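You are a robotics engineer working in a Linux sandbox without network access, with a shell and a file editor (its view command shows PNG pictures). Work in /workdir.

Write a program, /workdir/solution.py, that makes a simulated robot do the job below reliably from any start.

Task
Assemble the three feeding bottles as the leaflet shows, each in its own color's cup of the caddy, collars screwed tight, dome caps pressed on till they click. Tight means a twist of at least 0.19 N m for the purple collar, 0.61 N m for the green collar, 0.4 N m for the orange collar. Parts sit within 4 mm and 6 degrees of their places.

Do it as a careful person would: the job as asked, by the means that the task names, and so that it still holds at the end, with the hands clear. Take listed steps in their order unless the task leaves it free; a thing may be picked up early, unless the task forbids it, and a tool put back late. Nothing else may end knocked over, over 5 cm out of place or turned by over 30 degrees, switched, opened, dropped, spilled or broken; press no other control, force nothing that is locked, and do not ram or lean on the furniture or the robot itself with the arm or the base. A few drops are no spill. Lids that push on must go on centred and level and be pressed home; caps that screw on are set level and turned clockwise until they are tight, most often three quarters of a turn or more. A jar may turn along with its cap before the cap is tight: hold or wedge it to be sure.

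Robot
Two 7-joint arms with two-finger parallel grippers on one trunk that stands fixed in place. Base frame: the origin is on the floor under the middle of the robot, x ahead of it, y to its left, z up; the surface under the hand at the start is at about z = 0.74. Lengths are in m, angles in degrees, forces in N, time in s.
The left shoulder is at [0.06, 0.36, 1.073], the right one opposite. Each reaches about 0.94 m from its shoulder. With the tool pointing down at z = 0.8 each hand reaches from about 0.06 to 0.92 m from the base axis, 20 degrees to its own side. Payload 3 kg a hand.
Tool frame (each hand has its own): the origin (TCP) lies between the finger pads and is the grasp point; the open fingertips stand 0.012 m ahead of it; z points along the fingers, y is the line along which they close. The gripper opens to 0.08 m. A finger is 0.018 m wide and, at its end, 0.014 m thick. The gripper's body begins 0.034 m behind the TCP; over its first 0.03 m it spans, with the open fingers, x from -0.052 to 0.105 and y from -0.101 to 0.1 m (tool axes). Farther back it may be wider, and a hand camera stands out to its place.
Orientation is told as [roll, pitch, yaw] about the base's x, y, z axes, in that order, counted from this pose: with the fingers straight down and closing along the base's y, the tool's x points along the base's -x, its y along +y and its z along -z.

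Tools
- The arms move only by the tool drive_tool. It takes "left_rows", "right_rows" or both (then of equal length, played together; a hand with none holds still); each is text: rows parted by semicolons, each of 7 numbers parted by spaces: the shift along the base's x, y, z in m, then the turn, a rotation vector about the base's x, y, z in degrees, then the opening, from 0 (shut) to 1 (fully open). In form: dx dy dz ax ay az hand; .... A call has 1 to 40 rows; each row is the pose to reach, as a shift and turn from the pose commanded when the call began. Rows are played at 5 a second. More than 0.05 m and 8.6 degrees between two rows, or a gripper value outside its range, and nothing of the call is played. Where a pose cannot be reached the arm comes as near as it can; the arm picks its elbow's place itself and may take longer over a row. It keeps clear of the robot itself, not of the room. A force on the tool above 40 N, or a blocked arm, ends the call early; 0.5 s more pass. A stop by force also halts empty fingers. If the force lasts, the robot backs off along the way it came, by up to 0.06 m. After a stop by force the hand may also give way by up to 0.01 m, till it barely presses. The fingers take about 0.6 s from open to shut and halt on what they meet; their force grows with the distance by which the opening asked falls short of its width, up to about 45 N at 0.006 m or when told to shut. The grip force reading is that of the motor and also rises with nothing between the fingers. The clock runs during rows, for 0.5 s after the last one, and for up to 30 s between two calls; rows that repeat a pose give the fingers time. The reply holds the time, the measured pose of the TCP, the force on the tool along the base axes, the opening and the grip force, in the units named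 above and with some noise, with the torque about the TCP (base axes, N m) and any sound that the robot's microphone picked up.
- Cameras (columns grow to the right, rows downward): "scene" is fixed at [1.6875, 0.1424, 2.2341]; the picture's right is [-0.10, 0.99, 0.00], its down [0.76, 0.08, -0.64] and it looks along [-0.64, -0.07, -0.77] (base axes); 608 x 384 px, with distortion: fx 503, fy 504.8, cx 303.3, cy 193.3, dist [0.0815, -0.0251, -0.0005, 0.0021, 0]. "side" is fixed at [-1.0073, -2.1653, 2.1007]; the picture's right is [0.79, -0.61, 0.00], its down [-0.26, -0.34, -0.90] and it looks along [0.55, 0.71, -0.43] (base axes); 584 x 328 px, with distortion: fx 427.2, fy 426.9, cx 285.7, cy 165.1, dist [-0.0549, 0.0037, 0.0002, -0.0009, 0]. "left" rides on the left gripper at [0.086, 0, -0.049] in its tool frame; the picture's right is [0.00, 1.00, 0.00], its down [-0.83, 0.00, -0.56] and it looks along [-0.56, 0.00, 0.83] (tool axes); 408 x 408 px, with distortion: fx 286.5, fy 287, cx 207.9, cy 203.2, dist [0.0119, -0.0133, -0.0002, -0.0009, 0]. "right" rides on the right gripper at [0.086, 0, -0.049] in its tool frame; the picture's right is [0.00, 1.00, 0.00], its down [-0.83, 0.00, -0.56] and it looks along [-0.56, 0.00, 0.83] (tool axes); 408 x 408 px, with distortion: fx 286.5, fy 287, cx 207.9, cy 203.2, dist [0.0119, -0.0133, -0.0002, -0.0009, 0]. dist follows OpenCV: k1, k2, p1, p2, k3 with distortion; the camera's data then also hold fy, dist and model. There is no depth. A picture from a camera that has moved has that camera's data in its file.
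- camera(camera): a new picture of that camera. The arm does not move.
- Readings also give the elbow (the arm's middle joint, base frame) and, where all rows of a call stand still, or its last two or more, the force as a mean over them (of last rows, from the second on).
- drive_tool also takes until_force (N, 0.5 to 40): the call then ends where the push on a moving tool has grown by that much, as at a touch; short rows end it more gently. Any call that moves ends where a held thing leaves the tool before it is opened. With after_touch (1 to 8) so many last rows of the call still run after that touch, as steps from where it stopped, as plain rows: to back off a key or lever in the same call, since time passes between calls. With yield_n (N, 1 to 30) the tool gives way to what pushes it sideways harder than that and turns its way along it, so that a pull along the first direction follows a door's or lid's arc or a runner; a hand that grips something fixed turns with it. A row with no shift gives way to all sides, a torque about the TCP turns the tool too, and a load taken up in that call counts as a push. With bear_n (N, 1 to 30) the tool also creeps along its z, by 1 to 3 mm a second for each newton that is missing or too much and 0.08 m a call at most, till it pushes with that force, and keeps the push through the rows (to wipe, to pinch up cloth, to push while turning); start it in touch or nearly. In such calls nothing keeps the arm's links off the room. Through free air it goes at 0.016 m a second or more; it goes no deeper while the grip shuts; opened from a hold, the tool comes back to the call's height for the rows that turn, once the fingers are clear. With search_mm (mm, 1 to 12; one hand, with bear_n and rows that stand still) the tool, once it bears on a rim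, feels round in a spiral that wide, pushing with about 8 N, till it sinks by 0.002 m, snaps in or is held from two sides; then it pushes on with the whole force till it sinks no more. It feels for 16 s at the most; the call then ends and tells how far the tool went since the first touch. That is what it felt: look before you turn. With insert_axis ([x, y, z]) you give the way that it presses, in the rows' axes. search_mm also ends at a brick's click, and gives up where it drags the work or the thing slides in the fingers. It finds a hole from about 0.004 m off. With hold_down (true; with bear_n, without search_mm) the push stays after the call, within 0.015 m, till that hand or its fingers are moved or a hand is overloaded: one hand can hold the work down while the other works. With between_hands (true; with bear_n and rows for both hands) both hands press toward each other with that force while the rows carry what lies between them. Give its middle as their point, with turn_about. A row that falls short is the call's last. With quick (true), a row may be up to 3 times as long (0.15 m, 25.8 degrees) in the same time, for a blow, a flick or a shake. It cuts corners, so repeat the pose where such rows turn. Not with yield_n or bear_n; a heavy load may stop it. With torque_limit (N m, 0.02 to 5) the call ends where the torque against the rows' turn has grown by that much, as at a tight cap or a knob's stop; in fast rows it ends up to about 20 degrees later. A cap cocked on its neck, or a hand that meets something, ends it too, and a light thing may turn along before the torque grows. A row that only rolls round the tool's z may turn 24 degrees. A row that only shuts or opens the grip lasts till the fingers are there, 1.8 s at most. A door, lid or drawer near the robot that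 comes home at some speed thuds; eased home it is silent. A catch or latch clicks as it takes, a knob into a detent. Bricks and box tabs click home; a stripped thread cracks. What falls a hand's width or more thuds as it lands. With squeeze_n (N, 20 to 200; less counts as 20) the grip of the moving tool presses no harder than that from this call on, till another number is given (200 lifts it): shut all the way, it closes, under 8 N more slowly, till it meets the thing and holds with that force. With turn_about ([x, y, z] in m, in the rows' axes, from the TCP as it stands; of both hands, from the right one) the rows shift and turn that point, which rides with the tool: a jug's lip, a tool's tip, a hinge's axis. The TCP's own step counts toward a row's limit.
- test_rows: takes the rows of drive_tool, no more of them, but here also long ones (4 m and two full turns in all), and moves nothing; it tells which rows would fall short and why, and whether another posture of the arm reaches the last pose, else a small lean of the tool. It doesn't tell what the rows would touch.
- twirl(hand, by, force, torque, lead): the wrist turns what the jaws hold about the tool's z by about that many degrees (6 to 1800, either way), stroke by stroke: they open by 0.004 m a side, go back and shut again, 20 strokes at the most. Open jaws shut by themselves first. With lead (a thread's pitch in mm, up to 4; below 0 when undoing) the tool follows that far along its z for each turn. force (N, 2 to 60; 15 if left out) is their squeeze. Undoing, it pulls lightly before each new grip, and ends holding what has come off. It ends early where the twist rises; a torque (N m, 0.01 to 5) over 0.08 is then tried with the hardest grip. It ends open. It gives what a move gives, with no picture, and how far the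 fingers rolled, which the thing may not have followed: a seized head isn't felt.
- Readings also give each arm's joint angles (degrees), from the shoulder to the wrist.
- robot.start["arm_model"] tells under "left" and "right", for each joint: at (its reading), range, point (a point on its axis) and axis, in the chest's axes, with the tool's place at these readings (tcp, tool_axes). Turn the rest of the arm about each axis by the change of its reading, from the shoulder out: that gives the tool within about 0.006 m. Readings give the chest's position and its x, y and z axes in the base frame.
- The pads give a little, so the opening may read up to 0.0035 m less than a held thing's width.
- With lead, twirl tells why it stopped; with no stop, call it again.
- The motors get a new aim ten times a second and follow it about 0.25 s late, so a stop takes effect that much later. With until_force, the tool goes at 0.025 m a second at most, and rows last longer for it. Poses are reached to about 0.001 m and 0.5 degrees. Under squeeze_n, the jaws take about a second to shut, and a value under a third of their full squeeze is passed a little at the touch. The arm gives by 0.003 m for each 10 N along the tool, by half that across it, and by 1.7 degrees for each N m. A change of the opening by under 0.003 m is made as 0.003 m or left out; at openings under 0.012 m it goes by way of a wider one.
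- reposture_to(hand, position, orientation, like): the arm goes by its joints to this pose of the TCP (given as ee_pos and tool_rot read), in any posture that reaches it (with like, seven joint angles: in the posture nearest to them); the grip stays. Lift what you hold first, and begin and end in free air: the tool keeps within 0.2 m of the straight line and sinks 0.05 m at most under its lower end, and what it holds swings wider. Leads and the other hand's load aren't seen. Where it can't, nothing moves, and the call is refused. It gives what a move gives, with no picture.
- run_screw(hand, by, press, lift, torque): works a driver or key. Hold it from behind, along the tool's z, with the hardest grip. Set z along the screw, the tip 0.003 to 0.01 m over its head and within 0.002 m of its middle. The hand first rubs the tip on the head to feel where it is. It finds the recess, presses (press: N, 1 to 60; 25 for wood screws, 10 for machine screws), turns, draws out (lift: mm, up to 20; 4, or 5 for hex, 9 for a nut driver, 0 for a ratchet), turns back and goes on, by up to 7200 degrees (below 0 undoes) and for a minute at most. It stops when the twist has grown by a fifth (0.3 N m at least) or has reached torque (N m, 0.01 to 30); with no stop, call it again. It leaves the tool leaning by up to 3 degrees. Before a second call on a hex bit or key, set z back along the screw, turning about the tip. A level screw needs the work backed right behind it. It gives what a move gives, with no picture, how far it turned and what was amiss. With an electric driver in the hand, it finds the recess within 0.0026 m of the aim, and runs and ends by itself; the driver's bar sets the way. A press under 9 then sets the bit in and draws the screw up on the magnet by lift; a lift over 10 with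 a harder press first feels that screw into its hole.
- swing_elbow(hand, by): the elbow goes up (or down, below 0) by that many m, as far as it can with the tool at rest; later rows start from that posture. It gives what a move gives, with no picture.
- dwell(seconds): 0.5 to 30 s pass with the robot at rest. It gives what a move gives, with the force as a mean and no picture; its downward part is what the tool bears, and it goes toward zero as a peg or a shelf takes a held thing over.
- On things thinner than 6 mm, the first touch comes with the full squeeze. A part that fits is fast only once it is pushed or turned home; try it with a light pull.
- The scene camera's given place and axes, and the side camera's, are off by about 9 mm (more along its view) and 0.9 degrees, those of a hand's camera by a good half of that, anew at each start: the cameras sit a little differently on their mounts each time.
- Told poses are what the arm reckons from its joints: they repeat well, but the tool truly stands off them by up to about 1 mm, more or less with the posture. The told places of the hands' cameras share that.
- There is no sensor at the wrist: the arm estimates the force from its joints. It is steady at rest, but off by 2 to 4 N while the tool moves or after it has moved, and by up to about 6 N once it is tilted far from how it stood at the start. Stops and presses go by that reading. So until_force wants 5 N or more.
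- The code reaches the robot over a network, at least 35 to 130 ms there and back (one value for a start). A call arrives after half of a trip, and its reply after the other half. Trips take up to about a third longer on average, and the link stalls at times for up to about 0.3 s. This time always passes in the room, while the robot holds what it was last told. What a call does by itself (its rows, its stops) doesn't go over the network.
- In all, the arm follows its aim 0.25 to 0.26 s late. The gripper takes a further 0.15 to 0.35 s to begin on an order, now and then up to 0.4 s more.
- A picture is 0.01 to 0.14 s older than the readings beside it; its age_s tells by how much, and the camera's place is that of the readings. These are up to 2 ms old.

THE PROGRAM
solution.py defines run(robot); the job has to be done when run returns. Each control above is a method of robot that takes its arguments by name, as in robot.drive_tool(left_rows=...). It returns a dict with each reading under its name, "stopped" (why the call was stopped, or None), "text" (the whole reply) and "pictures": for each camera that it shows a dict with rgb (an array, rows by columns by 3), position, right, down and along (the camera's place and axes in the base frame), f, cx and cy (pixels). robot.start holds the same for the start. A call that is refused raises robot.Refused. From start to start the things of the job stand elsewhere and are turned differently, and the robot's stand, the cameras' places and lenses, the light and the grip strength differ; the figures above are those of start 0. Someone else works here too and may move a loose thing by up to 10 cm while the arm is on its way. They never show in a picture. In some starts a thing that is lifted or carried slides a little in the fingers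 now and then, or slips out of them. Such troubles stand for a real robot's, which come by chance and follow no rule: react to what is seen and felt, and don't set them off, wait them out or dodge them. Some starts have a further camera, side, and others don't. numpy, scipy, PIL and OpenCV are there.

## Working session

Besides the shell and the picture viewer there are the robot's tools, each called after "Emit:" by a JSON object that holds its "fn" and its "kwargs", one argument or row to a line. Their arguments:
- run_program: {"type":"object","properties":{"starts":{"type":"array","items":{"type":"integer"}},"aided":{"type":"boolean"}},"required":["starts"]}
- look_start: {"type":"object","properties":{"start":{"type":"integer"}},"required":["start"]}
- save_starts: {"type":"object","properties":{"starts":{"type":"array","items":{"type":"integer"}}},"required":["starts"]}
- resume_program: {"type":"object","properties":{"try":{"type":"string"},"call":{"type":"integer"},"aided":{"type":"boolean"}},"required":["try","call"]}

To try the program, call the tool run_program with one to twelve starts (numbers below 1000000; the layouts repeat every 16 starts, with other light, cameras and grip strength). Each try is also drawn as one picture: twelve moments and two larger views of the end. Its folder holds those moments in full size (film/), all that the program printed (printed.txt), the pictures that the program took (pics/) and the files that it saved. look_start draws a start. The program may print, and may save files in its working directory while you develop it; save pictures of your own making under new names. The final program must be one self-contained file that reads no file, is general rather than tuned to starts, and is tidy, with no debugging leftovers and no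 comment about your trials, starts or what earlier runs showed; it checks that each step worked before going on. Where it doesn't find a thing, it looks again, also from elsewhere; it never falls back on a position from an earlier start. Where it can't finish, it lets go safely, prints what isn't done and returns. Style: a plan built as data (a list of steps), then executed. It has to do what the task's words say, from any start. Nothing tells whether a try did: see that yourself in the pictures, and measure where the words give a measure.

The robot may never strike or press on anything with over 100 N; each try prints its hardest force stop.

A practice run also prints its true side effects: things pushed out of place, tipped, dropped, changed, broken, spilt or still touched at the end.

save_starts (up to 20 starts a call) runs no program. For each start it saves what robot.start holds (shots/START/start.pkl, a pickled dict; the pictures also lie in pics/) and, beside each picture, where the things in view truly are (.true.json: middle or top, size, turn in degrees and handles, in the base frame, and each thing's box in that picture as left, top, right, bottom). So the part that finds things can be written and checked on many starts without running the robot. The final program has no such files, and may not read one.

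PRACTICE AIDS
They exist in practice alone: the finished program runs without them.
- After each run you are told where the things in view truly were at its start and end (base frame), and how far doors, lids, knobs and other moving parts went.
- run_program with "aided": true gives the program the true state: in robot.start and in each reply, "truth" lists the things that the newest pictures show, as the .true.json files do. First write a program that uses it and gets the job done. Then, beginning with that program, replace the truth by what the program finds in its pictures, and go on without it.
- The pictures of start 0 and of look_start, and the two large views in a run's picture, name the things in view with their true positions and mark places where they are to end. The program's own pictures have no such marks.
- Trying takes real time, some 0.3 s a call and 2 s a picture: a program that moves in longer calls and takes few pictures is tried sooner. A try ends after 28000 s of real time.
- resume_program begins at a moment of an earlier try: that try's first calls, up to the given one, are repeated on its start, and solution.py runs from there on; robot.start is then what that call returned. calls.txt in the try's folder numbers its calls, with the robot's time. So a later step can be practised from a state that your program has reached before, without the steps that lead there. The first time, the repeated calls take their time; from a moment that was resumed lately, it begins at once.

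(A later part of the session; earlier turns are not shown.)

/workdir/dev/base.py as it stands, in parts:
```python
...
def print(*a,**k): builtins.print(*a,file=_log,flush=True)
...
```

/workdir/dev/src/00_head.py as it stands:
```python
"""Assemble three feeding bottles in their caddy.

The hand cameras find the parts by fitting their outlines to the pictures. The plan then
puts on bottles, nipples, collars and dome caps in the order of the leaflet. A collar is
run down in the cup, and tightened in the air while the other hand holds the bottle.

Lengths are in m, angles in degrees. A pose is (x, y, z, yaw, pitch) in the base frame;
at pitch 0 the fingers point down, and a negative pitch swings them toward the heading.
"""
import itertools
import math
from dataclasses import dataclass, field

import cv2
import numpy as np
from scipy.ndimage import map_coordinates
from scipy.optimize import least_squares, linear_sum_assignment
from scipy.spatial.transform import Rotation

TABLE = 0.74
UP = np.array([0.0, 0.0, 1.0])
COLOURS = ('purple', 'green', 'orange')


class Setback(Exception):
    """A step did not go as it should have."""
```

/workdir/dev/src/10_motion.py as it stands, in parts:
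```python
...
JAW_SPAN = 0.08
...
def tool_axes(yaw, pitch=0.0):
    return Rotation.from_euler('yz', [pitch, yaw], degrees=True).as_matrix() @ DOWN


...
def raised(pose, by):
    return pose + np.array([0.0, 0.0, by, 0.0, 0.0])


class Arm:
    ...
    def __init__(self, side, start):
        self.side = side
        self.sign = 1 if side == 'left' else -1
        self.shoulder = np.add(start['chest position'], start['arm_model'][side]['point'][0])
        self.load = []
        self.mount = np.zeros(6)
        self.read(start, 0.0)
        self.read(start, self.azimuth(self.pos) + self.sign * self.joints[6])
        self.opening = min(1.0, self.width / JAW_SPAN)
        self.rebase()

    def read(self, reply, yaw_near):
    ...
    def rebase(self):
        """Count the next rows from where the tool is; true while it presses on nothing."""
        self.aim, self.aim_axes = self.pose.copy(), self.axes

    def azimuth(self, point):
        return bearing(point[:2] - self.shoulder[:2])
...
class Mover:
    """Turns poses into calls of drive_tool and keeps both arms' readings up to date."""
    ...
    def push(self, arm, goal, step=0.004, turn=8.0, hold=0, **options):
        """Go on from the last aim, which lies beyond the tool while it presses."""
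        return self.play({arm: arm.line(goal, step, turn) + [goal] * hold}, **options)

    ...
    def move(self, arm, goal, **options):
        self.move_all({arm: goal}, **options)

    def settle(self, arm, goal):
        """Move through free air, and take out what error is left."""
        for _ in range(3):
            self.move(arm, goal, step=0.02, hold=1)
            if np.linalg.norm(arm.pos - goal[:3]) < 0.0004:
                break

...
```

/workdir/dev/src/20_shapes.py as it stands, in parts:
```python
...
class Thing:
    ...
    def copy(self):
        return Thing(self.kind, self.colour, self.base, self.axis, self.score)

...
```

```bash
cd /workdir; cat dev/src/60_job.py
```

```text
# ----------------------------------------------------------------------------- the job

TIGHT = {'purple': 0.19, 'green': 0.61, 'orange': 0.40}
TIGHT_MARGIN = 0.35
THREAD_PITCH = 0.0035
THREAD_RISE = 0.0055          # how much higher a collar lies before it is screwed down
COLLAR_GRIP_Z = TABLE + 0.1255
GENTLE, FIRM = 20, 200
SURVEY = ((0.40, 0.33, 1.14, 0.0), (0.62, 0.30, 1.12, -90.0), (0.62, 0.18, 1.12, 80.0))
SECOND_SURVEY = ((0.58, 0.22, 1.10, 0.0), (0.76, 0.36, 1.08, -130.0), (0.45, 0.42, 1.12, -60.0))
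PARK = (0.35, 0.50, 1.10, 0.0)
STATION = (0.52, 0.05, 1.10, 0.0)


def mirrored(arm, place):
    """A place given for the left arm, as a pose of this arm."""
    x, y, z, yaw = place
    return pose_at((x, arm.sign * y), z, arm.sign * yaw)


class Job:
    """What is known of the things on the table, and the steps that assemble them."""

    def __init__(self, robot):
        self.robot = robot
        self.mover = Mover(robot)
        self.arms = self.mover.arms
        self.cups, self.loose, self.ground = None, [], None
        self.stacks = {colour: {} for colour in COLOURS}
        self.progress = set()

    # ---- what is where

    def cup(self, colour):
        return self.cups[COLOURS.index(colour)]

    def on_caddy(self):
        return self.cups + [thing for stack in self.stacks.values() for thing in stack.values()]

    def things(self, but=()):
        return [thing for thing in self.on_caddy() + self.loose if thing not in but]

    def unplaced(self):
        return [(kind, 'orange' if kind == 'nipple' else colour)
                for kind in PARTS for colour in COLOURS if kind not in self.stacks[colour]]

    def gap(self, points, but=(), things=None):
        """How far each point is from everything but the named things."""
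        middle, span = points.mean(axis=0), np.linalg.norm(np.ptp(points, axis=0))
        near = [thing for thing in (self.things(but) if things is None else things)
                if np.linalg.norm(thing.middle - middle) < span + 0.1]
        return np.min([self.ground.distance(points), plate_distance(self.cups, points) + 0.002,
                       *(thing.distance(points) for thing in near)], axis=0)

    def clearance(self, arm, pose, width, but=(), things=None):
        middles, radii = arm_balls(arm, pose, width)
        return float(np.min(self.gap(middles, but, things) - radii))

    def allowed(self, arm, pose):
        """Within the arm's reach, and well away from the other arm at rest."""
        rest = mirrored(self.mover.other(arm), PARK)
        return arm.slack(pose) >= 0.0 and np.linalg.norm((pose - rest)[:2]) > 0.30

    # ---- looking

    def look(self, arm):
        self.carry(arm)
        return View(self.robot.camera(camera=arm.side)['pictures'][arm.side], arm)

    def look_round(self, places):
        views = []
        for place in places:
            self.mover.move_all({arm: mirrored(arm, place) for arm in self.arms}, hold=1)
            views += [self.look(arm) for arm in self.arms]
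        return views

    def survey(self):
        """Find the caddy and every part that is not yet on it."""
        for arm in self.arms:
            self.rise(arm, 1.08)
        first, views, wanted = self.cups is None, [], self.unplaced()
        for places in (SURVEY, SECOND_SURVEY):
            views += self.look_round(places)
            found = candidates(views, set(wanted) | {('cup', c) for c in COLOURS if first})
            cups = pick_cups(found) if first else self.find_caddy(views)
            parts = pick_parts(found, wanted, cups or [])
            if cups and len(parts) == len(wanted):
                break
        if not cups:
            raise Setback('the caddy is not to be seen')
        if first:
            calibrate(self.arms, views, cups + parts)
            line_up(cups)
            self.ground = Ground(views, cups, parts)
        self.cups, self.loose = cups, parts
        self.mover.move_all({arm: mirrored(arm, PARK) for arm in self.arms})

    def caddy_freedoms(self, span, turn, colour='green'):
        return sliding(span) + [Freedom(UP, turn, self.cup(colour).base)]

    def fit_caddy(self, views, span, turn, colour='green', others=()):
        """Copies of what stands on the caddy, moved as one to where the views show them."""
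        copies = [thing.copy() for thing in self.on_caddy()]
        shown = [thing for thing in copies if thing.kind in ('cup', 'bottle')]
        fit(shown, views, self.caddy_freedoms(span, turn, colour), [*copies, *others],
            riders=copies)
        return copies

    def find_caddy(self, views):
        """The cups, after looking for the caddy near where it was; None if it isn't seen."""
        best = self.fit_caddy(views, 0.006, 3.0, others=self.loose)
        if best[0].score < GOOD_FIT:
            homes = [thing.copy() for thing in self.on_caddy()]
            for view, cup in itertools.product(views, homes[:3]):
                level = TABLE + (0.045 if self.stacks[cup.colour] else 0.025)
                for pixel in spots(view, cup.colour):
                    way = (view.on_level(pixel, level) - cup.base) * [1, 1, 0]
                    if np.linalg.norm(way) < 0.15:
                        for thing, home in zip(self.on_caddy(), homes):
                            thing.base = home.base + way
                        trial = self.fit_caddy(views, 0.025, 25.0, cup.colour)
                        best = max(best, trial, key=lambda copies: copies[0].score)
            if best[0].score < GOOD_FIT:
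                best = homes
                best[0].score = 0.0
        for thing, copy in zip(self.on_caddy(), best):
            thing.take_place_of(copy)
        return self.cups if best[0].score >= GOOD_FIT else None

    def sight(self, view, thing, span):
        """Update a thing's place from a view; False if it isn't there."""
        seen = thing.copy()
        if fit([seen], [view], sliding(span), self.things([thing])) < GOOD_FIT:
            return False
        thing.take_place_of(seen)
        return True

    # ---- moving

    def carry(self, arm):
        """Bring the place of what the arm holds up to date."""
        for thing, base, axis in arm.load:
            thing.base, thing.axis = arm.pos + arm.axes @ base, arm.axes @ axis

    def hold(self, arm, things):
        arm.load = [(thing, (thing.base - arm.pos) @ arm.axes, thing.axis @ arm.axes)
                    for thing in things]

    def held(self, arm):
        self.carry(arm)
        return [thing for thing, _, _ in arm.load]

    def cruise(self, arm):
        """The lowest height at which the hand and its load pass over everything."""
        held = self.held(arm)
        hang = max([0.02] + [arm.pos[2] - thing.base[2] for thing in held])
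        tops = [thing.at(thing.shape.height)[2] for thing in self.things(held)]
        return max(tops + [TABLE + 0.106]) + hang + 0.022

    def rise(self, arm, z):
        """Go straight up, and toward the shoulder only where the arm's length demands it."""
        goal = pose_at(arm.pos, z, *arm.pose[3:])
        if goal[2] > arm.pos[2] + 0.002:
            upright = arm.pose.copy()
            while upright[2] < z and arm.slack(raised(upright, 0.005)) > -0.003:
                upright[2] += 0.005
            if arm.pos[2] + 0.004 < upright[2] < z:
                self.mover.move(arm, upright)
            self.mover.move(arm, arm.drawn_in(goal) if upright[2] < z else goal)

    def park(self, arm):
        rest = mirrored(arm, PARK)
        if np.linalg.norm(arm.pos - rest[:3]) > 0.01:
            self.rise(arm, self.cruise(arm) + 0.03)
            self.mover.move(arm, rest)

    def travel(self, arm, goal):
        """Park the other arm, then go up, across and down to the goal."""
        self.park(self.mover.other(arm))
        height = self.cruise(arm)
        self.rise(arm, height)
        above = arm.drawn_in(pose_at(goal, max(height, goal[2]), *goal[3:]))
        self.mover.move(arm, above, hold=1)
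        if np.linalg.norm((above - goal)[:3]) > 0.001:
            self.mover.move(arm, goal, hold=1)

    def lower(self, arm, goal, force=6.0):
        """Go down to the goal, or till the hand feels something. True if it did."""
        arm.rebase()
        stop = self.mover.push(arm, goal, until_force=force)
        if stop and 'as much as was asked' not in stop:
            raise Setback(stop)
        return bool(stop)

    # ---- choosing how to take hold

    def grip_pose(self, thing, yaw, pitch):
        pose = pose_at(thing.at(thing.shape.grip), thing.at(thing.shape.grip)[2], yaw, pitch)
        return raised(pose, 0.005 * abs(math.sin(math.radians(pitch))))

    def opening(self, thing):
        return min(JAW_SPAN, thing.shape.grip_width + 0.02)

    def best_yaw(self, arm, pose_for, width, target, but, things=None):
        """The cost and pose of the best yaw, or None: roomy, with a clear view, and near."""
        options = []
        for yaw in np.arange(*arm.yaws(target.base), 10.0):
            pose = pose_for(yaw)
            if not self.allowed(arm, pose):
                continue
            room = self.clearance(arm, pose, width, but, things)
            if room < 0.003:
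                continue
            eye = pose[:3] + 0.04 * UP + tool_axes(*pose[3:]) @ CAMERA
            line = eye + np.outer(np.linspace(0.0, 0.75, 10), target.middle - eye)
            view = np.min(self.gap(line, but, things))
            cost = (3.0 * max(0.0, 1 - room / 0.015) + max(0.0, 1 - view / 0.025)
                    + abs(yaw - arm.azimuth(pose)) / 200.0)
            options.append((cost, pose))
        return min(options, key=lambda option: option[0], default=None)

    def grasp(self, arm, thing, pitches=(0.0,), things=None):
        """The cost and pose of this arm's best grasp of an upright thing, or None."""
        options = []
        for pitch in pitches:
            option = self.best_yaw(arm, lambda yaw: self.grip_pose(thing, yaw, pitch),
                                   self.opening(thing), thing, [thing], things)
            if option:
                options.append((option[0] + abs(pitch) / 12.0, option[1]))
        return min(options, key=lambda option: option[0], default=None)

    def any_grasp(self, thing):
        """The arm and the pose for taking a thing, with the tool leaning if need be."""
        for pitches in ((0.0,), (-12.0, 12.0, -22.0, 22.0), (-30.0, 30.0, -38.0, 38.0)):
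            options = [(*option, arm) for arm in self.arms
                       if (option := self.grasp(arm, thing, pitches))]
            if options:
                _, pose, arm = min(options, key=lambda option: option[0] - option[2].slack(option[1]))
                return arm, pose
        return None, None

    def serving(self, point):
        """The arms that can work upright over a cup at this point, the nearer first."""
        poses = [pose_at(point, TABLE + z, 0.0) for z in (0.105, 0.185)]
        arms = [arm for arm in self.arms if all(self.allowed(arm, pose) for pose in poses)]
        return sorted(arms, key=lambda arm: -arm.slack(poses[0]))

    # ---- taking and putting down

    def take(self, arm, thing, pose, squeeze=GENTLE):
        """Go to a thing, look at it from high and from low, and shut the fingers on it."""
        arm.opening = self.opening(thing) / JAW_SPAN
        self.travel(arm, arm.drawn_in(pose_at(pose, self.cruise(arm), *pose[3:])))
        over = thing.shape.height - thing.shape.grip + 0.03
        planned = thing.base
        for span in (0.012, 0.004):
            if not self.sight(self.look(arm), thing, span) or np.linalg.norm(thing.base - planned) > 0.008:
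                raise Setback(f'the {thing} is not where it was')
            pose = self.grip_pose(thing, *pose[3:])
            self.mover.settle(arm, raised(pose, over))
        if self.lower(arm, pose) and arm.pos[2] > pose[2] + 0.003:
            raise Setback(f'the fingers met something on their way to the {thing}')
        self.shut(arm, thing, squeeze)
        self.hold(arm, [thing])

    def shut(self, arm, thing, squeeze):
        self.mover.jaws(arm, 0.0, squeeze_n=squeeze)
        if abs(arm.width - thing.shape.grip_width) > 0.0045:
            raise Setback(f'the fingers do not hold the {thing}')

    def let_go(self, arm):
        held = self.held(arm)
        self.mover.jaws(arm, arm.width + 0.016)
        arm.load = []
        return held

    def see_held(self, arm, view):
        """Measure how the load sits in the fingers."""
        held = self.held(arm)
        for span, turn in ((0.009, 12.0), (0.003, 3.0)):
            freedoms = [Freedom(way, reach) for way, reach in zip(arm.axes.T, (span, 0.003, span))]
            score = fit(held, [view], freedoms + [Freedom(arm.axes[:, 1], turn, arm.pos)], held)
        if score < 0.3:
            raise Setback(f'the {held[0]} is not to be seen in the fingers')
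        self.hold(arm, held)

    def upright_pose(self, arm, base, yaw):
        """The pose at which the load stands upright with its base at this point."""
        _, offset, axis = arm.load[0]
        pitch = math.degrees(math.atan2(axis[0], -axis[2]))
        pitch = 0.0 if abs(pitch) < 2.0 else pitch
        return np.array([*(base - tool_axes(yaw, pitch) @ offset), yaw, pitch])

    def free_spot(self, thing, arm, takers, things=None):
        """The pose at which the arm best sets its load down for one of the takers."""
        others = self.things([thing]) if things is None else things
        points = self.ground.inland()
        room = np.min([plate_distance(self.cups, points) - 0.04]
                      + [np.linalg.norm((points - other.middle)[:, :2], axis=1)
                         - (0.08 if other.kind == 'bottle' else 0.03) for other in others], axis=0)
        costs = np.linalg.norm(points - thing.base, axis=1) + 8.0 * np.maximum(0.075 - room, 0.0)
        for point in points[np.argsort(costs)]:
            there = Thing(thing.kind, thing.colour, point)
            if any(taker.slack(pose_at(point, TABLE, 0.0)) > 0.02
                   and self.grasp(taker, there, things=others) for taker in takers):
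                option = self.best_yaw(arm, lambda yaw: self.upright_pose(arm, point, yaw),
                                       self.opening(thing), there, [thing], others)
                if option:
                    return option[1]
        raise Setback(f'there is no free place for the {thing}')

    def set_down(self, arm, takers):
        """Stand the load on a free part of the table."""
        thing = self.held(arm)[0]
        self.rise(arm, self.cruise(arm))
        self.see_held(arm, self.look(arm))
        pose = self.free_spot(thing, arm, takers)
        self.travel(arm, raised(pose, 0.014))
        self.lower(arm, raised(pose, -0.008))
        self.let_go(arm)
        thing.base, thing.axis = np.array([*thing.base[:2], TABLE]), UP
        self.rise(arm, self.cruise(arm))

    def fetch(self, kind, colour):
        """Take a part with an arm that can work over its cup, by way of the table if need be."""
        takers = self.serving(self.cup(colour).base)
        parts = [thing for thing in self.loose
                 if thing.kind == kind and (kind == 'nipple' or thing.colour == colour)]
        if not takers or not parts:
            raise Setback(f'the {colour} cup is out of reach' if parts else f'no {kind} is in sight')
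        for _ in range(3):
            options = [(option[0] + 3.0 * apart(thing, self.cup(colour)) - arm.slack(option[1]),
                        option[1], arm, thing)
                       for arm, thing in itertools.product(takers, parts)
                       if (option := self.grasp(arm, thing))]
            if options:
                _, pose, arm, thing = min(options, key=lambda option: option[0])
                self.take(arm, thing, pose)
                return arm, thing
            for thing in parts:
                arm, pose = self.any_grasp(thing)
                if arm:
                    self.take(arm, thing, pose)
                    self.set_down(arm, takers)
                    break
        raise Setback(f'the {parts[0]} cannot be reached')

    # ---- putting a part on the caddy

    def aim_point(self, view, kind, colour, held):
        """Where the axis of the cup, or of what stands in it, is seen."""
        if kind == 'bottle':
            copies = self.fit_caddy([view], 0.008, 4.0, colour, self.loose + held)
            if copies[0].score < 0.35:
                raise Setback('the caddy is not where it was')
            for thing, copy in zip(self.on_caddy(), copies):
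                thing.take_place_of(copy)
            return self.cup(colour).base
        below = {'nipple': ['bottle'], 'collar': ['bottle', 'nipple'], 'dome': ['collar']}[kind]
        marks = [self.stacks[colour][name] for name in below]
        if not all([self.sight(view, mark, 0.006) for mark in marks]):
            raise Setback(f'the {colour} bottle is not as it was left')
        return np.mean([mark.base for mark in marks], axis=0)

    def put_on(self, arm, kind, colour):
        """Line the load up over its place and lower it till it touches."""
        held, cup = self.held(arm), self.cup(colour)
        pile = [cup, *(thing for thing in self.stacks[colour].values() if thing not in held)]
        top = max(thing.at(thing.shape.height)[2] for thing in pile)
        rest = TABLE + KINDS[kind].seat + {'collar': THREAD_RISE, 'dome': 0.007}.get(kind, 0.0)
        first_touch = {'bottle': top, 'nipple': top, 'collar': rest + 0.009}.get(kind, rest)

        def pose_for(point, z, yaw):
            return self.upright_pose(arm, np.array([*point[:2], z]), yaw)

        option = self.best_yaw(arm, lambda yaw: pose_for(cup.base, rest, yaw),
                               arm.width + 0.016, pile[-1], pile + held)
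        if option is None:
            raise Setback(f'there is no room for the hand over the {colour} cup')
        yaw = option[1][3]
        hover = top + {'bottle': 0.03, 'nipple': 0.025}.get(kind, 0.01)
        self.travel(arm, arm.drawn_in(pose_for(pile[-1].base, hover, yaw)))
        for _ in range(3):
            view = self.look(arm)
            self.see_held(arm, view)
            point = self.aim_point(view, kind, colour, held)
            self.mover.move(arm, pose_for(point, top + 0.006, yaw), step=0.02)
            self.mover.settle(arm, pose_for(point, first_touch + 0.006, yaw))
            self.lower(arm, pose_for(point, rest - 0.01, yaw))
            if self.held(arm)[0].base[2] < rest + (0.009 if kind == 'collar' else 0.003):
                return
            self.mover.move(arm, arm.drawn_in(pose_for(point, hover, yaw)), step=0.02, hold=1)
        raise Setback(f'the {held[0]} does not go into its place')

    def check_seat(self, arm, thing, colour, above=0.0):
        """Look at a part from over its cup; it has to be level, centred and low enough."""
        cup = self.cup(colour)
        self.rise(arm, thing.at(thing.shape.height)[2] + (0.06 if thing.kind == 'bottle' else 0.035))
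        view, others = self.look(arm), self.things([thing])
        seat = TABLE + thing.shape.seat + above
        thing.base, thing.axis = np.array([*thing.base[:2], seat]), UP
        level = thing.copy()
        fit([level], [view], sliding(0.005), others)
        free = level.copy()
        fit([free], [view], sliding(0.006) + [Freedom(UP, 0.009)], others)
        if level.score > 0.35 and abs(free.base[2] - seat) < 0.003 and apart(level, cup) < 0.007:
            thing.take_place_of(level)
            return True
        thing.take_place_of(free)
        return False

    def seat(self, kind, colour):
        arm, thing = self.fetch(kind, colour)
        self.put_on(arm, kind, colour)
        if kind == 'dome':
            self.press_home(arm)
        self.let_go(arm)
        if not self.check_seat(arm, thing, colour, THREAD_RISE if kind == 'collar' else 0.0):
            raise Setback(f'the {thing} does not sit right')
        self.loose.remove(thing)
        self.stacks[colour][kind] = thing

    def press_home(self, arm):
        """Press the dome straight down, harder and harder, till it clicks."""
        self.mover.jaws(arm, 0.0, squeeze_n=FIRM)
        start, idle = arm.pos[2], arm.force[2]
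        for depth in (0.008, *[0.003] * 10):
            stop = self.mover.push(arm, raised(arm.aim, -depth), hold=1)
            clicked = 'snap' in self.mover.heard or 'click' in self.mover.heard
            if clicked or stop or arm.force[2] - idle > 34.0 or arm.pos[2] < start - 0.014:
                break
        self.ease_off(arm)
        if not clicked and arm.pos[2] > start - 0.005:
            raise Setback('the dome does not click')

    def ease_off(self, arm):
        """Take the pressure off without lifting."""
        self.mover.push(arm, pose_at(arm.aim, arm.pos[2], *arm.aim[3:]), step=0.01, hold=1)

    # ---- screwing

    def nearest_arm(self, colour):
        cup = self.cup(colour)
        arms = self.serving(cup.base)
        if not arms:
            raise Setback(f'the {colour} cup is out of reach')
        return min(arms, key=lambda arm: np.linalg.norm((arm.pos - cup.base)[:2]))

    def grip_collar(self, arm, colour, yaw):
        """Look at the collar from where the hand is, turn to the yaw and take it firmly."""
        collar = self.stacks[colour]['collar']
        arm.opening = (collar.shape.grip_width + 0.015) / JAW_SPAN
        above = pose_at(collar.base, TABLE + 0.178, arm.pose[3])
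        if np.linalg.norm((arm.pos - above[:3])[:2]) > 0.01:
            self.travel(arm, pose_at(above, above[2], yaw))
        else:
            self.mover.move(arm, above, step=0.02)
            self.mover.move(arm, pose_at(above, above[2], yaw), turn=20.0, hold=1)
        if not self.sight(self.look(arm), collar, 0.006):
            raise Setback(f'the {collar} is not where it was')
        self.mover.move(arm, pose_at(collar.base, COLLAR_GRIP_Z + 0.02, yaw), step=0.02)
        self.mover.settle(arm, pose_at(collar.base, COLLAR_GRIP_Z + 0.001, yaw))
        self.shut(arm, collar, FIRM)

    def run_down(self, colour):
        """Screw the collar on, pressing so that the bottle stays put, till it sinks no more."""
        arm, collar = self.nearest_arm(colour), self.stacks[colour]['collar']
        low, high = arm.yaws(collar.base)
        low, high, sunk = low + 15.0, high - 15.0, 0.0
        lead = THREAD_PITCH * (high - low) / 360.0
        for _ in range(6):
            self.grip_collar(arm, colour, high)
            self.mover.push(arm, raised(arm.aim, -0.009), hold=2)
            before = arm.pos[2]
            stop = self.mover.push(arm, pose_at(arm.aim, arm.aim[2] - lead / 2, low), turn=15.0, hold=1)
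            sank = before - arm.pos[2]
            self.ease_off(arm)
            self.let_go(arm)
            if stop:
                raise Setback(stop)
            sunk += sank
            collar.base = collar.base - sank * UP
            if sank < 0.6 * lead:
                break
        if not self.check_seat(arm, collar, colour):
            raise Setback(f'the {collar} has not gone down its thread')
        self.progress.add(('run down', colour))

    def tighten(self, colour):
        """Lift the bottle by its collar, hold it with the other hand, twist, and put it back."""
        arm, stack = self.nearest_arm(colour), self.stacks[colour]
        holder, body = self.mover.other(arm), list(stack.values())
        yaw = self.best_yaw(arm, lambda yaw: pose_at(stack['collar'].base, COLLAR_GRIP_Z, yaw),
                            0.07, stack['collar'], body + [self.cup(colour)])
        if yaw is None:
            raise Setback(f'there is no room for the hand over the {colour} cup')
        self.grip_collar(arm, colour, yaw[1][3])
        for thing in body:
            thing.base = np.array([*stack['collar'].base[:2], thing.base[2]])
        self.hold(arm, body)
        self.mover.move(arm, raised(arm.pose, 0.04), step=0.01)
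        self.travel(arm, mirrored(arm, STATION))
        self.see_held(arm, self.look(arm))
        bottle, way = stack['bottle'], arm.sign * 75.0
        grip = np.array([*(bottle.at(0.04) - 0.003 * heading(way)), way, -90.0])
        back = np.array([*heading(way), 0.0, 0.0])
        path = [raised(grip - 0.15 * back, 0.05) + [0, 0, 0, 0, 45.0], grip - 0.10 * back]
        holder.opening = 1.0
        for pose in path:
            self.mover.move(holder, pose)
        self.mover.move(holder, grip, step=0.02, hold=1)
        self.mover.jaws(holder, 0.0, squeeze_n=FIRM)
        twist = self.twist(arm, holder, TIGHT[colour] + TIGHT_MARGIN)
        self.mover.jaws(holder, JAW_SPAN)
        for pose in [*path[::-1], mirrored(holder, PARK)]:
            self.mover.move(holder, pose)
        self.put_on(arm, 'bottle', colour)
        self.let_go(arm)
        for thing in body:
            thing.base, thing.axis = np.array([*thing.base[:2], TABLE + thing.shape.seat]), UP
        if not self.check_seat(arm, stack['collar'], colour):
            raise Setback(f'the {bottle} does not sit right')
        if twist < TIGHT[colour] + TIGHT_MARGIN:
            raise Setback(f'the {colour} collar is not tight')
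        self.progress.add(('tighten', colour))

    def twist(self, arm, holder, goal):
        """Turn the collar in small steps till both arms feel the twist. Returns the most felt."""
        def felt():
            return (arm.torque[2] - holder.torque[2]) / 2

        self.mover.push(arm, arm.aim, hold=3)
        idle, twist, most = felt(), 0.0, 0.0
        while most < goal and arm.aim[3] > arm.yaws(arm.pos)[0] + 10.0:
            turn = np.clip((goal + 0.1 - twist) / 0.25, 1.0, 4.0)
            if self.mover.push(arm, arm.aim - [0, 0, 0, turn, 0], hold=3):
                break
            twist = felt() - idle
            most = max(most, twist)
        self.mover.push(arm, arm.aim + [0, 0, 0, max(twist, 0.0) / 0.3, 0], hold=1)
        return most

    # ---- the caddy

    def bring_caddy(self):
        """Slide the caddy nearer, by as little as will do, if a cup is out of reach."""
        if all(self.serving(cup.base) for cup in self.cups):
            return
        middle, options = self.cups[1].base, []
        along = bearing(self.cups[2].base - self.cups[0].base)
        for far, way, turn in itertools.product(
                (0.02, 0.035, 0.045, 0.07, 0.10, 0.14), range(120, 241, 10), range(-20, 21, 5)):
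            row = [Thing('cup', cup.colour, middle + far * heading(way)
                         + (k - 1) * CUP_PITCH * heading(along + turn))
                   for k, cup in enumerate(self.cups)]
            slack = min(max(arm.slack(pose_at(cup.base, TABLE + 0.185, 0.0)) for arm in self.arms)
                        for cup in row)
            if slack > 0.004:
                room = min([1.0] + [plate_distance(row, thing.base) - thing.shape.radius
                                    for thing in self.loose])
                options.append((10.0 * (far > 0.05) + 20.0 * (room < 0.004) + far + abs(turn) / 500
                                - 6.0 * min(slack, 0.015) - min(room, 0.03), row, turn))
        if not options:
            raise Setback('the caddy cannot be brought within reach')
        _, row, turn = min(options, key=lambda option: option[0])
        for k in (1, 0, 2):
            arm, pose = self.any_grasp(self.cups[k])
            if arm and arm.yaws(pose)[0] - 5.0 < pose[3] + turn < arm.yaws(pose)[1] + 5.0:
                break
        else:
            raise Setback('the caddy cannot be reached')
        self.take(arm, self.cups[k], pose, FIRM)
        arm.load = []
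        shift = row[k].base - self.cups[k].base
        self.mover.move(arm, arm.pose + [*shift, turn, 0.0], step=0.005, turn=2.0)
        self.let_go(arm)
        self.cups = row
        self.rise(arm, TABLE + 0.2)
        if not self.find_caddy([self.look(arm)]):
            raise Setback('the caddy is not where it should be')
```

```bash
cd /workdir; cat dev/src/70_plan.py dev/rec.py dev/hook.py dev/mk.sh dev/sh.py dev/off.py dev/t1.py
```

```text
# ---------------------------------------------------------------------------- the plan

def build_plan():
    """The steps in the order of the leaflet, each as a method of Job with its arguments."""
    plan = [('survey',), ('bring_caddy',)]
    plan += [('seat', kind, colour) for kind in ('bottle', 'nipple') for colour in COLOURS]
    for colour in COLOURS:
        plan += [('seat', 'collar', colour), ('run_down', colour), ('tighten', colour)]
    plan += [('seat', 'dome', colour) for colour in COLOURS]
    return plan


def run(robot):
    job = Job(robot)
    for name, *arguments in build_plan():
        getattr(job, name)(*arguments)
    for arm in job.arms:
        job.park(arm)

# ---- development recorder (not part of the final program)
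import pickle as _pk, time as _time
class _Rec:
    def __init__(s,r):
        s.r=r; s.start=r.start; s.Refused=r.Refused; s.shots=[]; s.f=open('log.txt','w'); s.last=r.start; s.n=0; s.tag=''
    def log(s,*a): print(*a,file=s.f,flush=True)
    def __getattr__(s,name):
        fn=getattr(s.r,name)
        def call(**k):
            rep=fn(**k); s.n+=1
            if name=='camera':
                c=k['camera']
                s.shots.append(dict(cam=c,n=s.n,tag=s.tag,pic=rep['pictures'][c],truth=rep.get('truth'),read={a:b for a,b in s.last.items() if a not in('pictures','truth','arm_model')}))
                s.log(f'#{s.n} pic {len(s.shots)-1} {c}')
            elif name=='test_rows': s.log(f'#{s.n} test',rep['text'])
            else:
                s.last=rep; o={a:b for a,b in k.items() if not a.endswith('_rows')}
                for h in('left','right'):
                    if h+'_rows' in k or k.get('hand')==h:
                        n=k.get(h+'_rows','').count(';')+1
                        s.log(f"#{s.n} [{rep['clock']:.0f}] {h[0].upper()} {n}r p={rep[h+'_ee_pos']} r={rep[h+'_tool_rot']} F={rep[h+'_contact_force']} Tz={rep[h+'_ft_torque'][2]} w={rep[h+'_gripper_width']} q={[round(v) for v in rep[h+'_joint angles']]} {o or ''}")
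                ex=[l for l in rep['text'].split('\n') if not l.startswith(('left_','right_','clock','chest','left joints allow','right joints allow','stops so far','head pan'))]
                if ex: s.log('    >>',' | '.join(ex).replace('the force on the tool changed by as much as was asked; the commanded pose now lies on the row'+chr(39)+'s line, as far along as the tool got','touch')[:400])
            return rep
        return call
    def save(s): _pk.dump(s.shots,open('shots.pkl','wb'))

import traceback as _tb
_run=run
def _tp(rob,t):
    T=rob.shots[-1]['truth'] if rob.shots else None
    if not T: return ''
    key={'bottle':'feeding','cup':'caddy'}.get(t.kind,t.kind); c=t.at(t.shape.height/2)
    C=[x for x in T if key in x['name'] and (t.kind in('nipple','cup') or t.colour in x['name'])]
    if not C: return 'true:-'
    x=min(C,key=lambda x:np.linalg.norm(np.array(x['centre'])-c)); p=np.array(x['centre'],float)
    if t.kind=='cup': p=p+(COLOURS.index(t.colour)-1)*CUP_PITCH*heading(x['yaw']); p[2]=c[2]
    return f"err={np.round((c-p)*1000,1)} tilt={x['tilt']}"
def run(robot):
    rob=_Rec(robot)
    def D(t): return f'{t} {np.round(t.base,4)} lean={t.lean:.1f} s={t.score:.2f} {_tp(rob,t)}'
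    def wrap(name,after=None):
        fn=getattr(Job,name)
        def w(self,*a,**k):
            if after is None: rob.tag=name; rob.log('==',name,*[str(x) if not isinstance(x,Arm) else x.side for x in a if not isinstance(x,(np.ndarray,list))])
            try: r=fn(self,*a,**k)
            except Setback as e:
                if not getattr(e,'told',0): rob.log('!! setback in',name,e); e.told=1
                raise
            if after: rob.log('  --',name,after(self,r,*a))
            return r
        setattr(Job,name,w)
    if not getattr(Job,'wrapped',0):
        Job.wrapped=1
        for n in('seat','run_down','tighten','bring_caddy','set_down','take','put_on','press_home','recover','stand_up','make_room','inspect'):
            if hasattr(Job,n): wrap(n)
        wrap('survey',lambda j,r:'\n     '.join(['']+[D(t) for t in j.things()]+[str(np.round(a.mount,4)) for a in j.arms]+[str(np.round(j.ground.foot[10:-10:6],2).tolist())]))
        wrap('sight',lambda j,r,v,t,*a:f'{r} '+D(t))
        wrap('see_held',lambda j,r,a,v:D(a.load[0][0])+f' in tool {np.round(a.load[0][1]*1000,1)} {np.round(np.degrees(a.load[0][2][:2]),1)}')
        wrap('aim_point',lambda j,r,v,k,c,h:f'{np.round(r,4)} '+(D(j.cup(c)) if k=='bottle' else ''))
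        wrap('check_seat',lambda j,r,a,t,*x:f'{r} '+D(t))
        wrap('twist',lambda j,r,*a:f'{r:.2f}')
    try: _run(rob)
    except Exception: rob.log(_tb.format_exc()); print(_tb.format_exc()[-300:])
    finally: rob.save()
#!/bin/sh
cd /workdir/dev
if [ "$1" = final ]; then cat src/*.py > ../solution.py; else cat src/*.py rec.py hook.py > ../solution.py; fi
python -c "import ast;ast.parse(open('/workdir/solution.py').read())" && wc -l ../solution.py
import pickle,sys,cv2
from tile import tile
def shots(run): return pickle.load(open(f'/workdir/runs/{run}/shots.pkl','rb'))
if __name__=='__main__':
    S=shots(sys.argv[1]); idx=eval(sys.argv[2]); 
    tile([S[i]['pic']['rgb'][...,::-1] for i in idx],int(sys.argv[3]),float(sys.argv[4]) if len(sys.argv)>4 else 1,True,'/workdir/v/a.png')
import glob,pickle,types,sys,time
src=''.join(open(f).read() for f in sorted(glob.glob('/workdir/dev/src/*.py')))
exec(compile(src,'src','exec'))
from tile import tile
np.set_printoptions(precision=2,suppress=True,linewidth=200)
RUNS=sorted(glob.glob('/workdir/runs/01[56]_*'))
PITCH=[0.085]
class FakeArm:
    def __init__(s,side): s.side=side; s.mount=np.zeros(6); s.sign=1 if side=='left' else -1; s.load=None
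def load(run):
    arms={h:FakeArm(h) for h in('left','right')}; out=[]
    for s in pickle.load(open(run+'/shots.pkl','rb')):
        if s['cam'] not in arms: continue
        a=arms[s['cam']]; p=s['pic']; h=a.side
        if h+'_ee_pos' in s['read']:
            a.pos=np.array(s['read'][h+'_ee_pos']); a.axes=Rotation.from_euler('xyz',s['read'][h+'_tool_rot'],degrees=True).as_matrix()@DOWN; a.width=s['read'][h+'_gripper_width']
        else: continue
        v=View(p,a); v.tag=s['tag']; v.truth=s['truth']; v.raw=p['rgb']; v.tool=(a.pos,a.axes,a.width); v.n=s.get('n'); out.append(v)
    return arms,out
def truths(T):
    out=[]
    for t in T or []:
        n=t['name']; c=np.array(t['centre'],float)
        if n=='leaflet': continue
        if 'caddy' in n:
            for k,col in zip((-1,0,1),COLOURS): out.append(Thing('cup',col,np.array([*c[:2],TABLE+0.009])+k*PITCH[0]*heading(t['yaw'])))
            continue
        kind='bottle' if 'feeding' in n else 'nipple' if 'nipple' in n else 'collar' if 'collar' in n else 'dome'
        if t['tilt']>10: continue
        z=c[2]-KINDS[kind].height/2
        if abs(z-TABLE)<0.002: z=TABLE
        out.append(Thing(kind,'orange' if kind=='nipple' else n.split()[0],np.array([*c[:2],z])))
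    return out
def draw(v,things,scale=2,others=None):
    im=cv2.resize(v.raw[...,::-1].copy(),None,fx=scale,fy=scale,interpolation=cv2.INTER_CUBIC)
    for t in things:
        _,px,n=v.edges(t,[o for o in (others if others is not None else things) if o is not t])
        for p in px: cv2.circle(im,tuple(np.round(((p+0.5)*scale-0.5)*16).astype(int)),12,(0,255,255) if t.colour!='orange' else (255,255,0),-1,cv2.LINE_AA,4)
    cs,_=cv2.findContours(cv2.resize(v.fingers,None,fx=scale,fy=scale),0,1); cv2.drawContours(im,cs,-1,(0,0,255),1)
    return im
def truecal(arms,views):
    """calibrate the mounts against the true places"""
    for it in range(3):
        for a in arms.values():
            obs=[]
            for v in views:
                if v.arm is not a: continue
                T=truths(v.truth)
                for t in T:
                    if t.base[2]>0.752: continue
                    c=t.copy()
                    if len(v.edges(t,[o for o in T if o is not t])[0])<40: continue
                    if fit([c],[v],sliding(0.012 if it==0 else 0.004),[o for o in T if o is not t])>0.6: obs.append((v,t.middle,unit(v.axes@(c.middle-v.eye))))
            def res(m):
                r=[]
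                for v,p,d in obs:
                    e,A=v.mounted(m); q=A@(p-e); r.append((q-d*(q@d))*1000)
                return np.hstack(r)
            if len(obs)>5: a.mount=least_squares(res,a.mount,loss='soft_l1',f_scale=0.7,x_scale=0.01).x; a.rms=np.sqrt(np.mean(res(a.mount)**2)*1.5)
        for v in views: v.remount()
if __name__=='__main__':
    M={}
    for r in RUNS:
        t0=time.time(); arms,V=load(r); truecal(arms,V); M[r]={h:a.mount for h,a in arms.items()}
        print(r[-8:],[(np.r_[a.mount[:3]*1000,np.degrees(a.mount[3:])],round(a.rms,2)) for a in arms.values()],round(time.time()-t0))
    pickle.dump(M,open('mounts.pkl','wb'))
    tile([draw(v,truths(v.truth)) for v in V[6:12]],3,1,True,'../v/a.png')
from off import *
WANT=[(k,c) for k in('bottle','collar','dome') for c in COLOURS]+[('nipple','orange')]*3
for r in RUNS[eval(sys.argv[1])]:
    arms,V=load(r); t0=time.time()
    found=candidates(V[:6],set(WANT)|{('cup',c) for c in COLOURS}); cups=pick_cups(found); parts=pick_parts(found,WANT,cups or [])
    t1=time.time()
    T={}
    for v in V[:6]:
        for t in truths(v.truth): T[(str(t),round(t.base[0],2),round(t.base[1],2))]=t
    T=list(T.values())
    def err(t): return min((apart(t,o) for o in T if str(o)==str(t)),default=9)
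    false=[(str(t),round(t.score,2)) for t in found if err(t)>0.025][:3]
    print(r[-8:],len(parts),cups is not None,'minscore',[(str(t),round(t.score,2)) for t in sorted(parts+cups,key=lambda t:t.score)[:2]],'false',false,'maxerr',round(max(map(err,parts+cups))*1000,1),'t',round(t1-t0))
    for name,vs in(('survey',V[:6]),('+caddy',V[:6]+[v for v in V if v.tag=='caddy'])):
        t1=time.time(); calibrate(list(arms.values()),vs,parts+cups)
        for v in V: v.remount()
        E={h:[] for h in arms}
        for v in V:
            if v.tag.startswith('pre'):
                TT=truths(v.truth); t=min(TT,key=lambda t:np.linalg.norm((t.base-v.tool[0])[:2])); c=t.copy(); fit([c],[v],sliding(0.012),[o for o in TT if o is not t])
                E[v.arm.side].append(((c.base-t.base)@v.tool[1])[:2]*1000)
        print('   ',name,'maxerr',round(max(map(err,parts+cups))*1000,1),[(np.mean(e,0),np.abs(e).max().round(1)) for e in E.values()],'t',round(time.time()-t1))
```

```bash
cd /workdir/dev && cat > e9.py <<'EOF'

def run(robot):
    m=Mover(robot); a=m.arms[0]
    def P(t): print(t,np.round((a.pos-G[:3])*1000,1),np.round(Rotation.from_matrix(a.axes@tool_axes(*G[3:]).T).as_rotvec(degrees=True),1))
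    G=np.array([0.70,0.10,0.98,-27,0.])
    m.move(a,G,hold=1); P('go')
    for i in range(3): m.push(a,a.aim,hold=1); P('still')
    for i in range(3):
        m.push(a,raised(G,0.02),step=0.02,hold=1); m.push(a,G,step=0.02,hold=1); P('updown')
    for i in range(4): m.push(a,a.aim+[0.0005,0,0,0,0],hold=1); P('x+.5')
    for i in range(4): m.push(a,a.aim-[0.0005,0,0,0,0],hold=1); P('x-.5')
    for i in range(4): m.move(a,G,hold=1); P('rebase')
    for i in range(3): m.push(a,a.aim,hold=1); P('still')
    for i in range(4): m.move(a,G,hold=4); P('rebase4')
EOF
cat src/00_head.py src/10_motion.py e9.py > ../solution.py
```

```text
(no output)
```

Emit:
{"fn": "run_program", "kwargs": {
  "starts": [1],
  "aided": true
}}

```text
start 1: the program ran to its end; ended at 32 s after 29 calls; force stops 0; side effects: none; picture: runs/018_start1/film.png
truly, at the start (base frame, m): bottle caddy middle [0.713, 0.005, 0.758], turned -101.0 degrees; purple feeding bottle middle [0.601, 0.236, 0.793], turned -83.0 degrees; bottle nipple middle [0.44, -0.191, 0.762], turned -79.0 degrees; green feeding bottle middle [0.677, -0.269, 0.793], turned -176.0 degrees; bottle nipple middle [0.556, -0.012, 0.762], turned 144.0 degrees; orange feeding bottle middle [0.737, 0.198, 0.793], turned -93.0 degrees; bottle nipple middle [0.629, -0.177, 0.762], turned 44.0 degrees; purple collar middle [0.53, -0.211, 0.752], turned -79.0 degrees; purple dome cap middle [0.442, 0.124, 0.76], turned 144.0 degrees; green collar middle [0.498, 0.229, 0.752], turned -3.0 degrees; green dome cap middle [0.726, -0.179, 0.76], turned -27.0 degrees; orange collar middle [0.764, -0.329, 0.752], turned -59.0 degrees; orange dome cap middle [0.6, 0.088, 0.76], turned -15.0 degrees; leaflet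 middle [0.902, 0.075, 0.873], turned -88.0 degrees
truly, at the end (base frame, m): bottle caddy middle [0.713, 0.005, 0.758], turned -101.0 degrees; purple feeding bottle middle [0.601, 0.236, 0.793], turned -83.0 degrees; bottle nipple middle [0.44, -0.191, 0.762], turned -79.0 degrees; green feeding bottle middle [0.677, -0.269, 0.793], turned -176.0 degrees; bottle nipple middle [0.556, -0.012, 0.762], turned 144.0 degrees; orange feeding bottle middle [0.737, 0.198, 0.793], turned -93.0 degrees; bottle nipple middle [0.629, -0.177, 0.762], turned 44.0 degrees; purple collar middle [0.53, -0.211, 0.752], turned -79.0 degrees; purple dome cap middle [0.442, 0.124, 0.76], turned 144.0 degrees; green collar middle [0.498, 0.229, 0.752], turned -3.0 degrees; green dome cap middle [0.726, -0.179, 0.76], turned -27.0 degrees; orange collar middle [0.764, -0.329, 0.752], turned -59.0 degrees; orange dome cap middle [0.6, 0.088, 0.76], turned -15.0 degrees; leaflet middle [0.902, 0.075, 0.873], turned -88.0 degrees
go [-0.7 -0.2 -0.6] [ 0.2  0.1 -0.1]
still [-0.7  0.2 -0.4] [ 0.2  0.1 -0. ]
still [-0.7  0.2 -0.4] [ 0.2  0.1 -0. ]
still [-0.7  0.1 -0.4] [ 0.2  0.1 -0. ]
updown [ 0.  -0.1 -0.3] [ 0.2  0.1 -0. ]
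updown [-0.1  0.1  0.1] [ 0.2  0.1 -0. ]
updown [-0.2  0.3 -0.4] [ 0.2  0.1 -0. ]
x+.5 [ 0.8  0.1 -0.3] [ 0.2  0.1 -0. ]
x+.5 [ 0.8  0.1 -0.1] [ 0.2  0.1 -0. ]
x+.5 [ 1.5 -0.1 -0.4] [ 0.2  0.1 -0. ]
x+.5 [ 1.5 -0.1 -0.2] [ 0.2  0.1 -0. ]
x-.5 [ 1.5 -0.1 -0.3] [ 0.2  0.1 -0. ]
x-.5 [ 0.8  0.1 -0.1] [ 0.2  0.1 -0. ]
x-.5 [ 0.8  0.1 -0.3] [ 0.2  0.1 -0. ]
x-.5 [-0.1  0.4 -0.1] [ 0.2  0.1 -0. ]
rebase [ 0.4 -0.4 -0.6] [ 0.  -0.4  0. ]
rebase [-0.4  0.1  0.8] [-0.3  0.3  0. ]
rebase [ 0.3 -0.5 -0.5] [ 0.2  0.1 -0. ]
rebase [-0.1  0.9  0. ] [ 0.  -0.4  0.1]
still [-0.1  0.1  0.1] [ 0.  -0.4  0. ]
still [-0.1  0.1  0. ] [-0.  -0.3  0. ]
still [-0.1  0.2  0. ] [ 0.  -0.4  0. ]
rebase4 [0.  0.1 0.1] [ 0.2  0.1 -0. ]
rebase4 [0.  0.2 0.2] [-0.3  0.3  0. ]
rebase4 [-0.1  0.2  0.1] [-0.  -0.3  0. ]
rebase4 [0.  0.1 0.2] [ 0.2  0.1 -0. ]
```

```bash
cd /workdir/dev && python - <<'EOF'
import re
p='src/10_motion.py'; s=open(p).read()
s=s.replace('''        self.opening = min(1.0, self.width / JAW_SPAN)
        self.rebase()
''','''        self.opening = min(1.0, self.width / JAW_SPAN)
        self.aim, self.aim_axes = self.pose.copy(), self.axes
''')
s=s.replace('''        self.aim, self.aim_axes = self.pose.copy(), self.axes

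    def azimuth''','''        self.aim = np.array([*self.pos, *self.aim[3:]])
        if Rotation.from_matrix(self.axes @ self.aim_axes.T).magnitude() > math.radians(0.7):
            self.aim, self.aim_axes = self.pose.copy(), self.axes

    def azimuth''')
s=s.replace("self.move(arm, goal, step=0.02, hold=1)\n            if np.linalg.norm(arm.pos - goal[:3]) < 0.0004:","self.move(arm, goal, step=0.02, hold=3)\n            if np.linalg.norm(arm.pos - goal[:3]) < 0.0005:")
open(p,'w').write(s)
p='src/60_job.py'; s=open(p).read()
s=s.replace("rest + (0.009 if kind == 'collar' else 0.003):","rest + (0.01 if kind in ('bottle', 'collar') else 0.003):")
open(p,'w').write(s)
EOF
./mk.sh
```

```text
1428 ../solution.py
```

Emit:
{"fn": "run_program", "kwargs": {
  "starts": [1],
  "aided": true
}}

```text
start 1: the program ran to its end; ended at 52 s after 34 calls; force stops 0; side effects: none; picture: runs/019_start1/film.png
truly, at the start (base frame, m): bottle caddy middle [0.713, 0.005, 0.758], turned -101.0 degrees; purple feeding bottle middle [0.601, 0.236, 0.793], turned -83.0 degrees; bottle nipple middle [0.44, -0.191, 0.762], turned -79.0 degrees; green feeding bottle middle [0.677, -0.269, 0.793], turned -176.0 degrees; bottle nipple middle [0.556, -0.012, 0.762], turned 144.0 degrees; orange feeding bottle middle [0.737, 0.198, 0.793], turned -93.0 degrees; bottle nipple middle [0.629, -0.177, 0.762], turned 44.0 degrees; purple collar middle [0.53, -0.211, 0.752], turned -79.0 degrees; purple dome cap middle [0.442, 0.124, 0.76], turned 144.0 degrees; green collar middle [0.498, 0.229, 0.752], turned -3.0 degrees; green dome cap middle [0.726, -0.179, 0.76], turned -27.0 degrees; orange collar middle [0.764, -0.329, 0.752], turned -59.0 degrees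; orange dome cap middle [0.6, 0.088, 0.76], turned -15.0 degrees; leaflet middle [0.902, 0.075, 0.873], turned -88.0 degrees
truly, at the end (base frame, m): bottle caddy middle [0.713, 0.005, 0.758], turned -101.0 degrees; purple feeding bottle middle [0.729, 0.088, 0.802], turned -82.0 degrees; bottle nipple middle [0.44, -0.191, 0.762], turned -79.0 degrees; green feeding bottle middle [0.677, -0.269, 0.793], turned -176.0 degrees; bottle nipple middle [0.556, -0.012, 0.762], turned 144.0 degrees; orange feeding bottle middle [0.737, 0.198, 0.793], turned -93.0 degrees; bottle nipple middle [0.629, -0.177, 0.762], turned 44.0 degrees; purple collar middle [0.53, -0.211, 0.752], turned -79.0 degrees; purple dome cap middle [0.442, 0.124, 0.76], turned 144.0 degrees; green collar middle [0.498, 0.229, 0.752], turned -3.0 degrees; green dome cap middle [0.726, -0.179, 0.76], turned -27.0 degrees; orange collar middle [0.764, -0.329, 0.752], turned -59.0 degrees; orange dome cap middle [0.6, 0.088, 0.76], turned -15.0 degrees; leaflet middle [0.902, 0.075, 0.873], turned -88.0 degrees
ob, name)(*arguments)
    ~~~~~~~~~~~~~~~~~~^^^^^^^^^^^^
  File "solution.py", line 1409, in w
    try: r=fn(self,*a,**k)
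           ~~^^^^^^^^^^^^^
  File "solution.py", line 1181, in seat
    raise Setback(f'the {thing} does not sit right')
<run_path>.Setback: the purple bottle does not sit right
```

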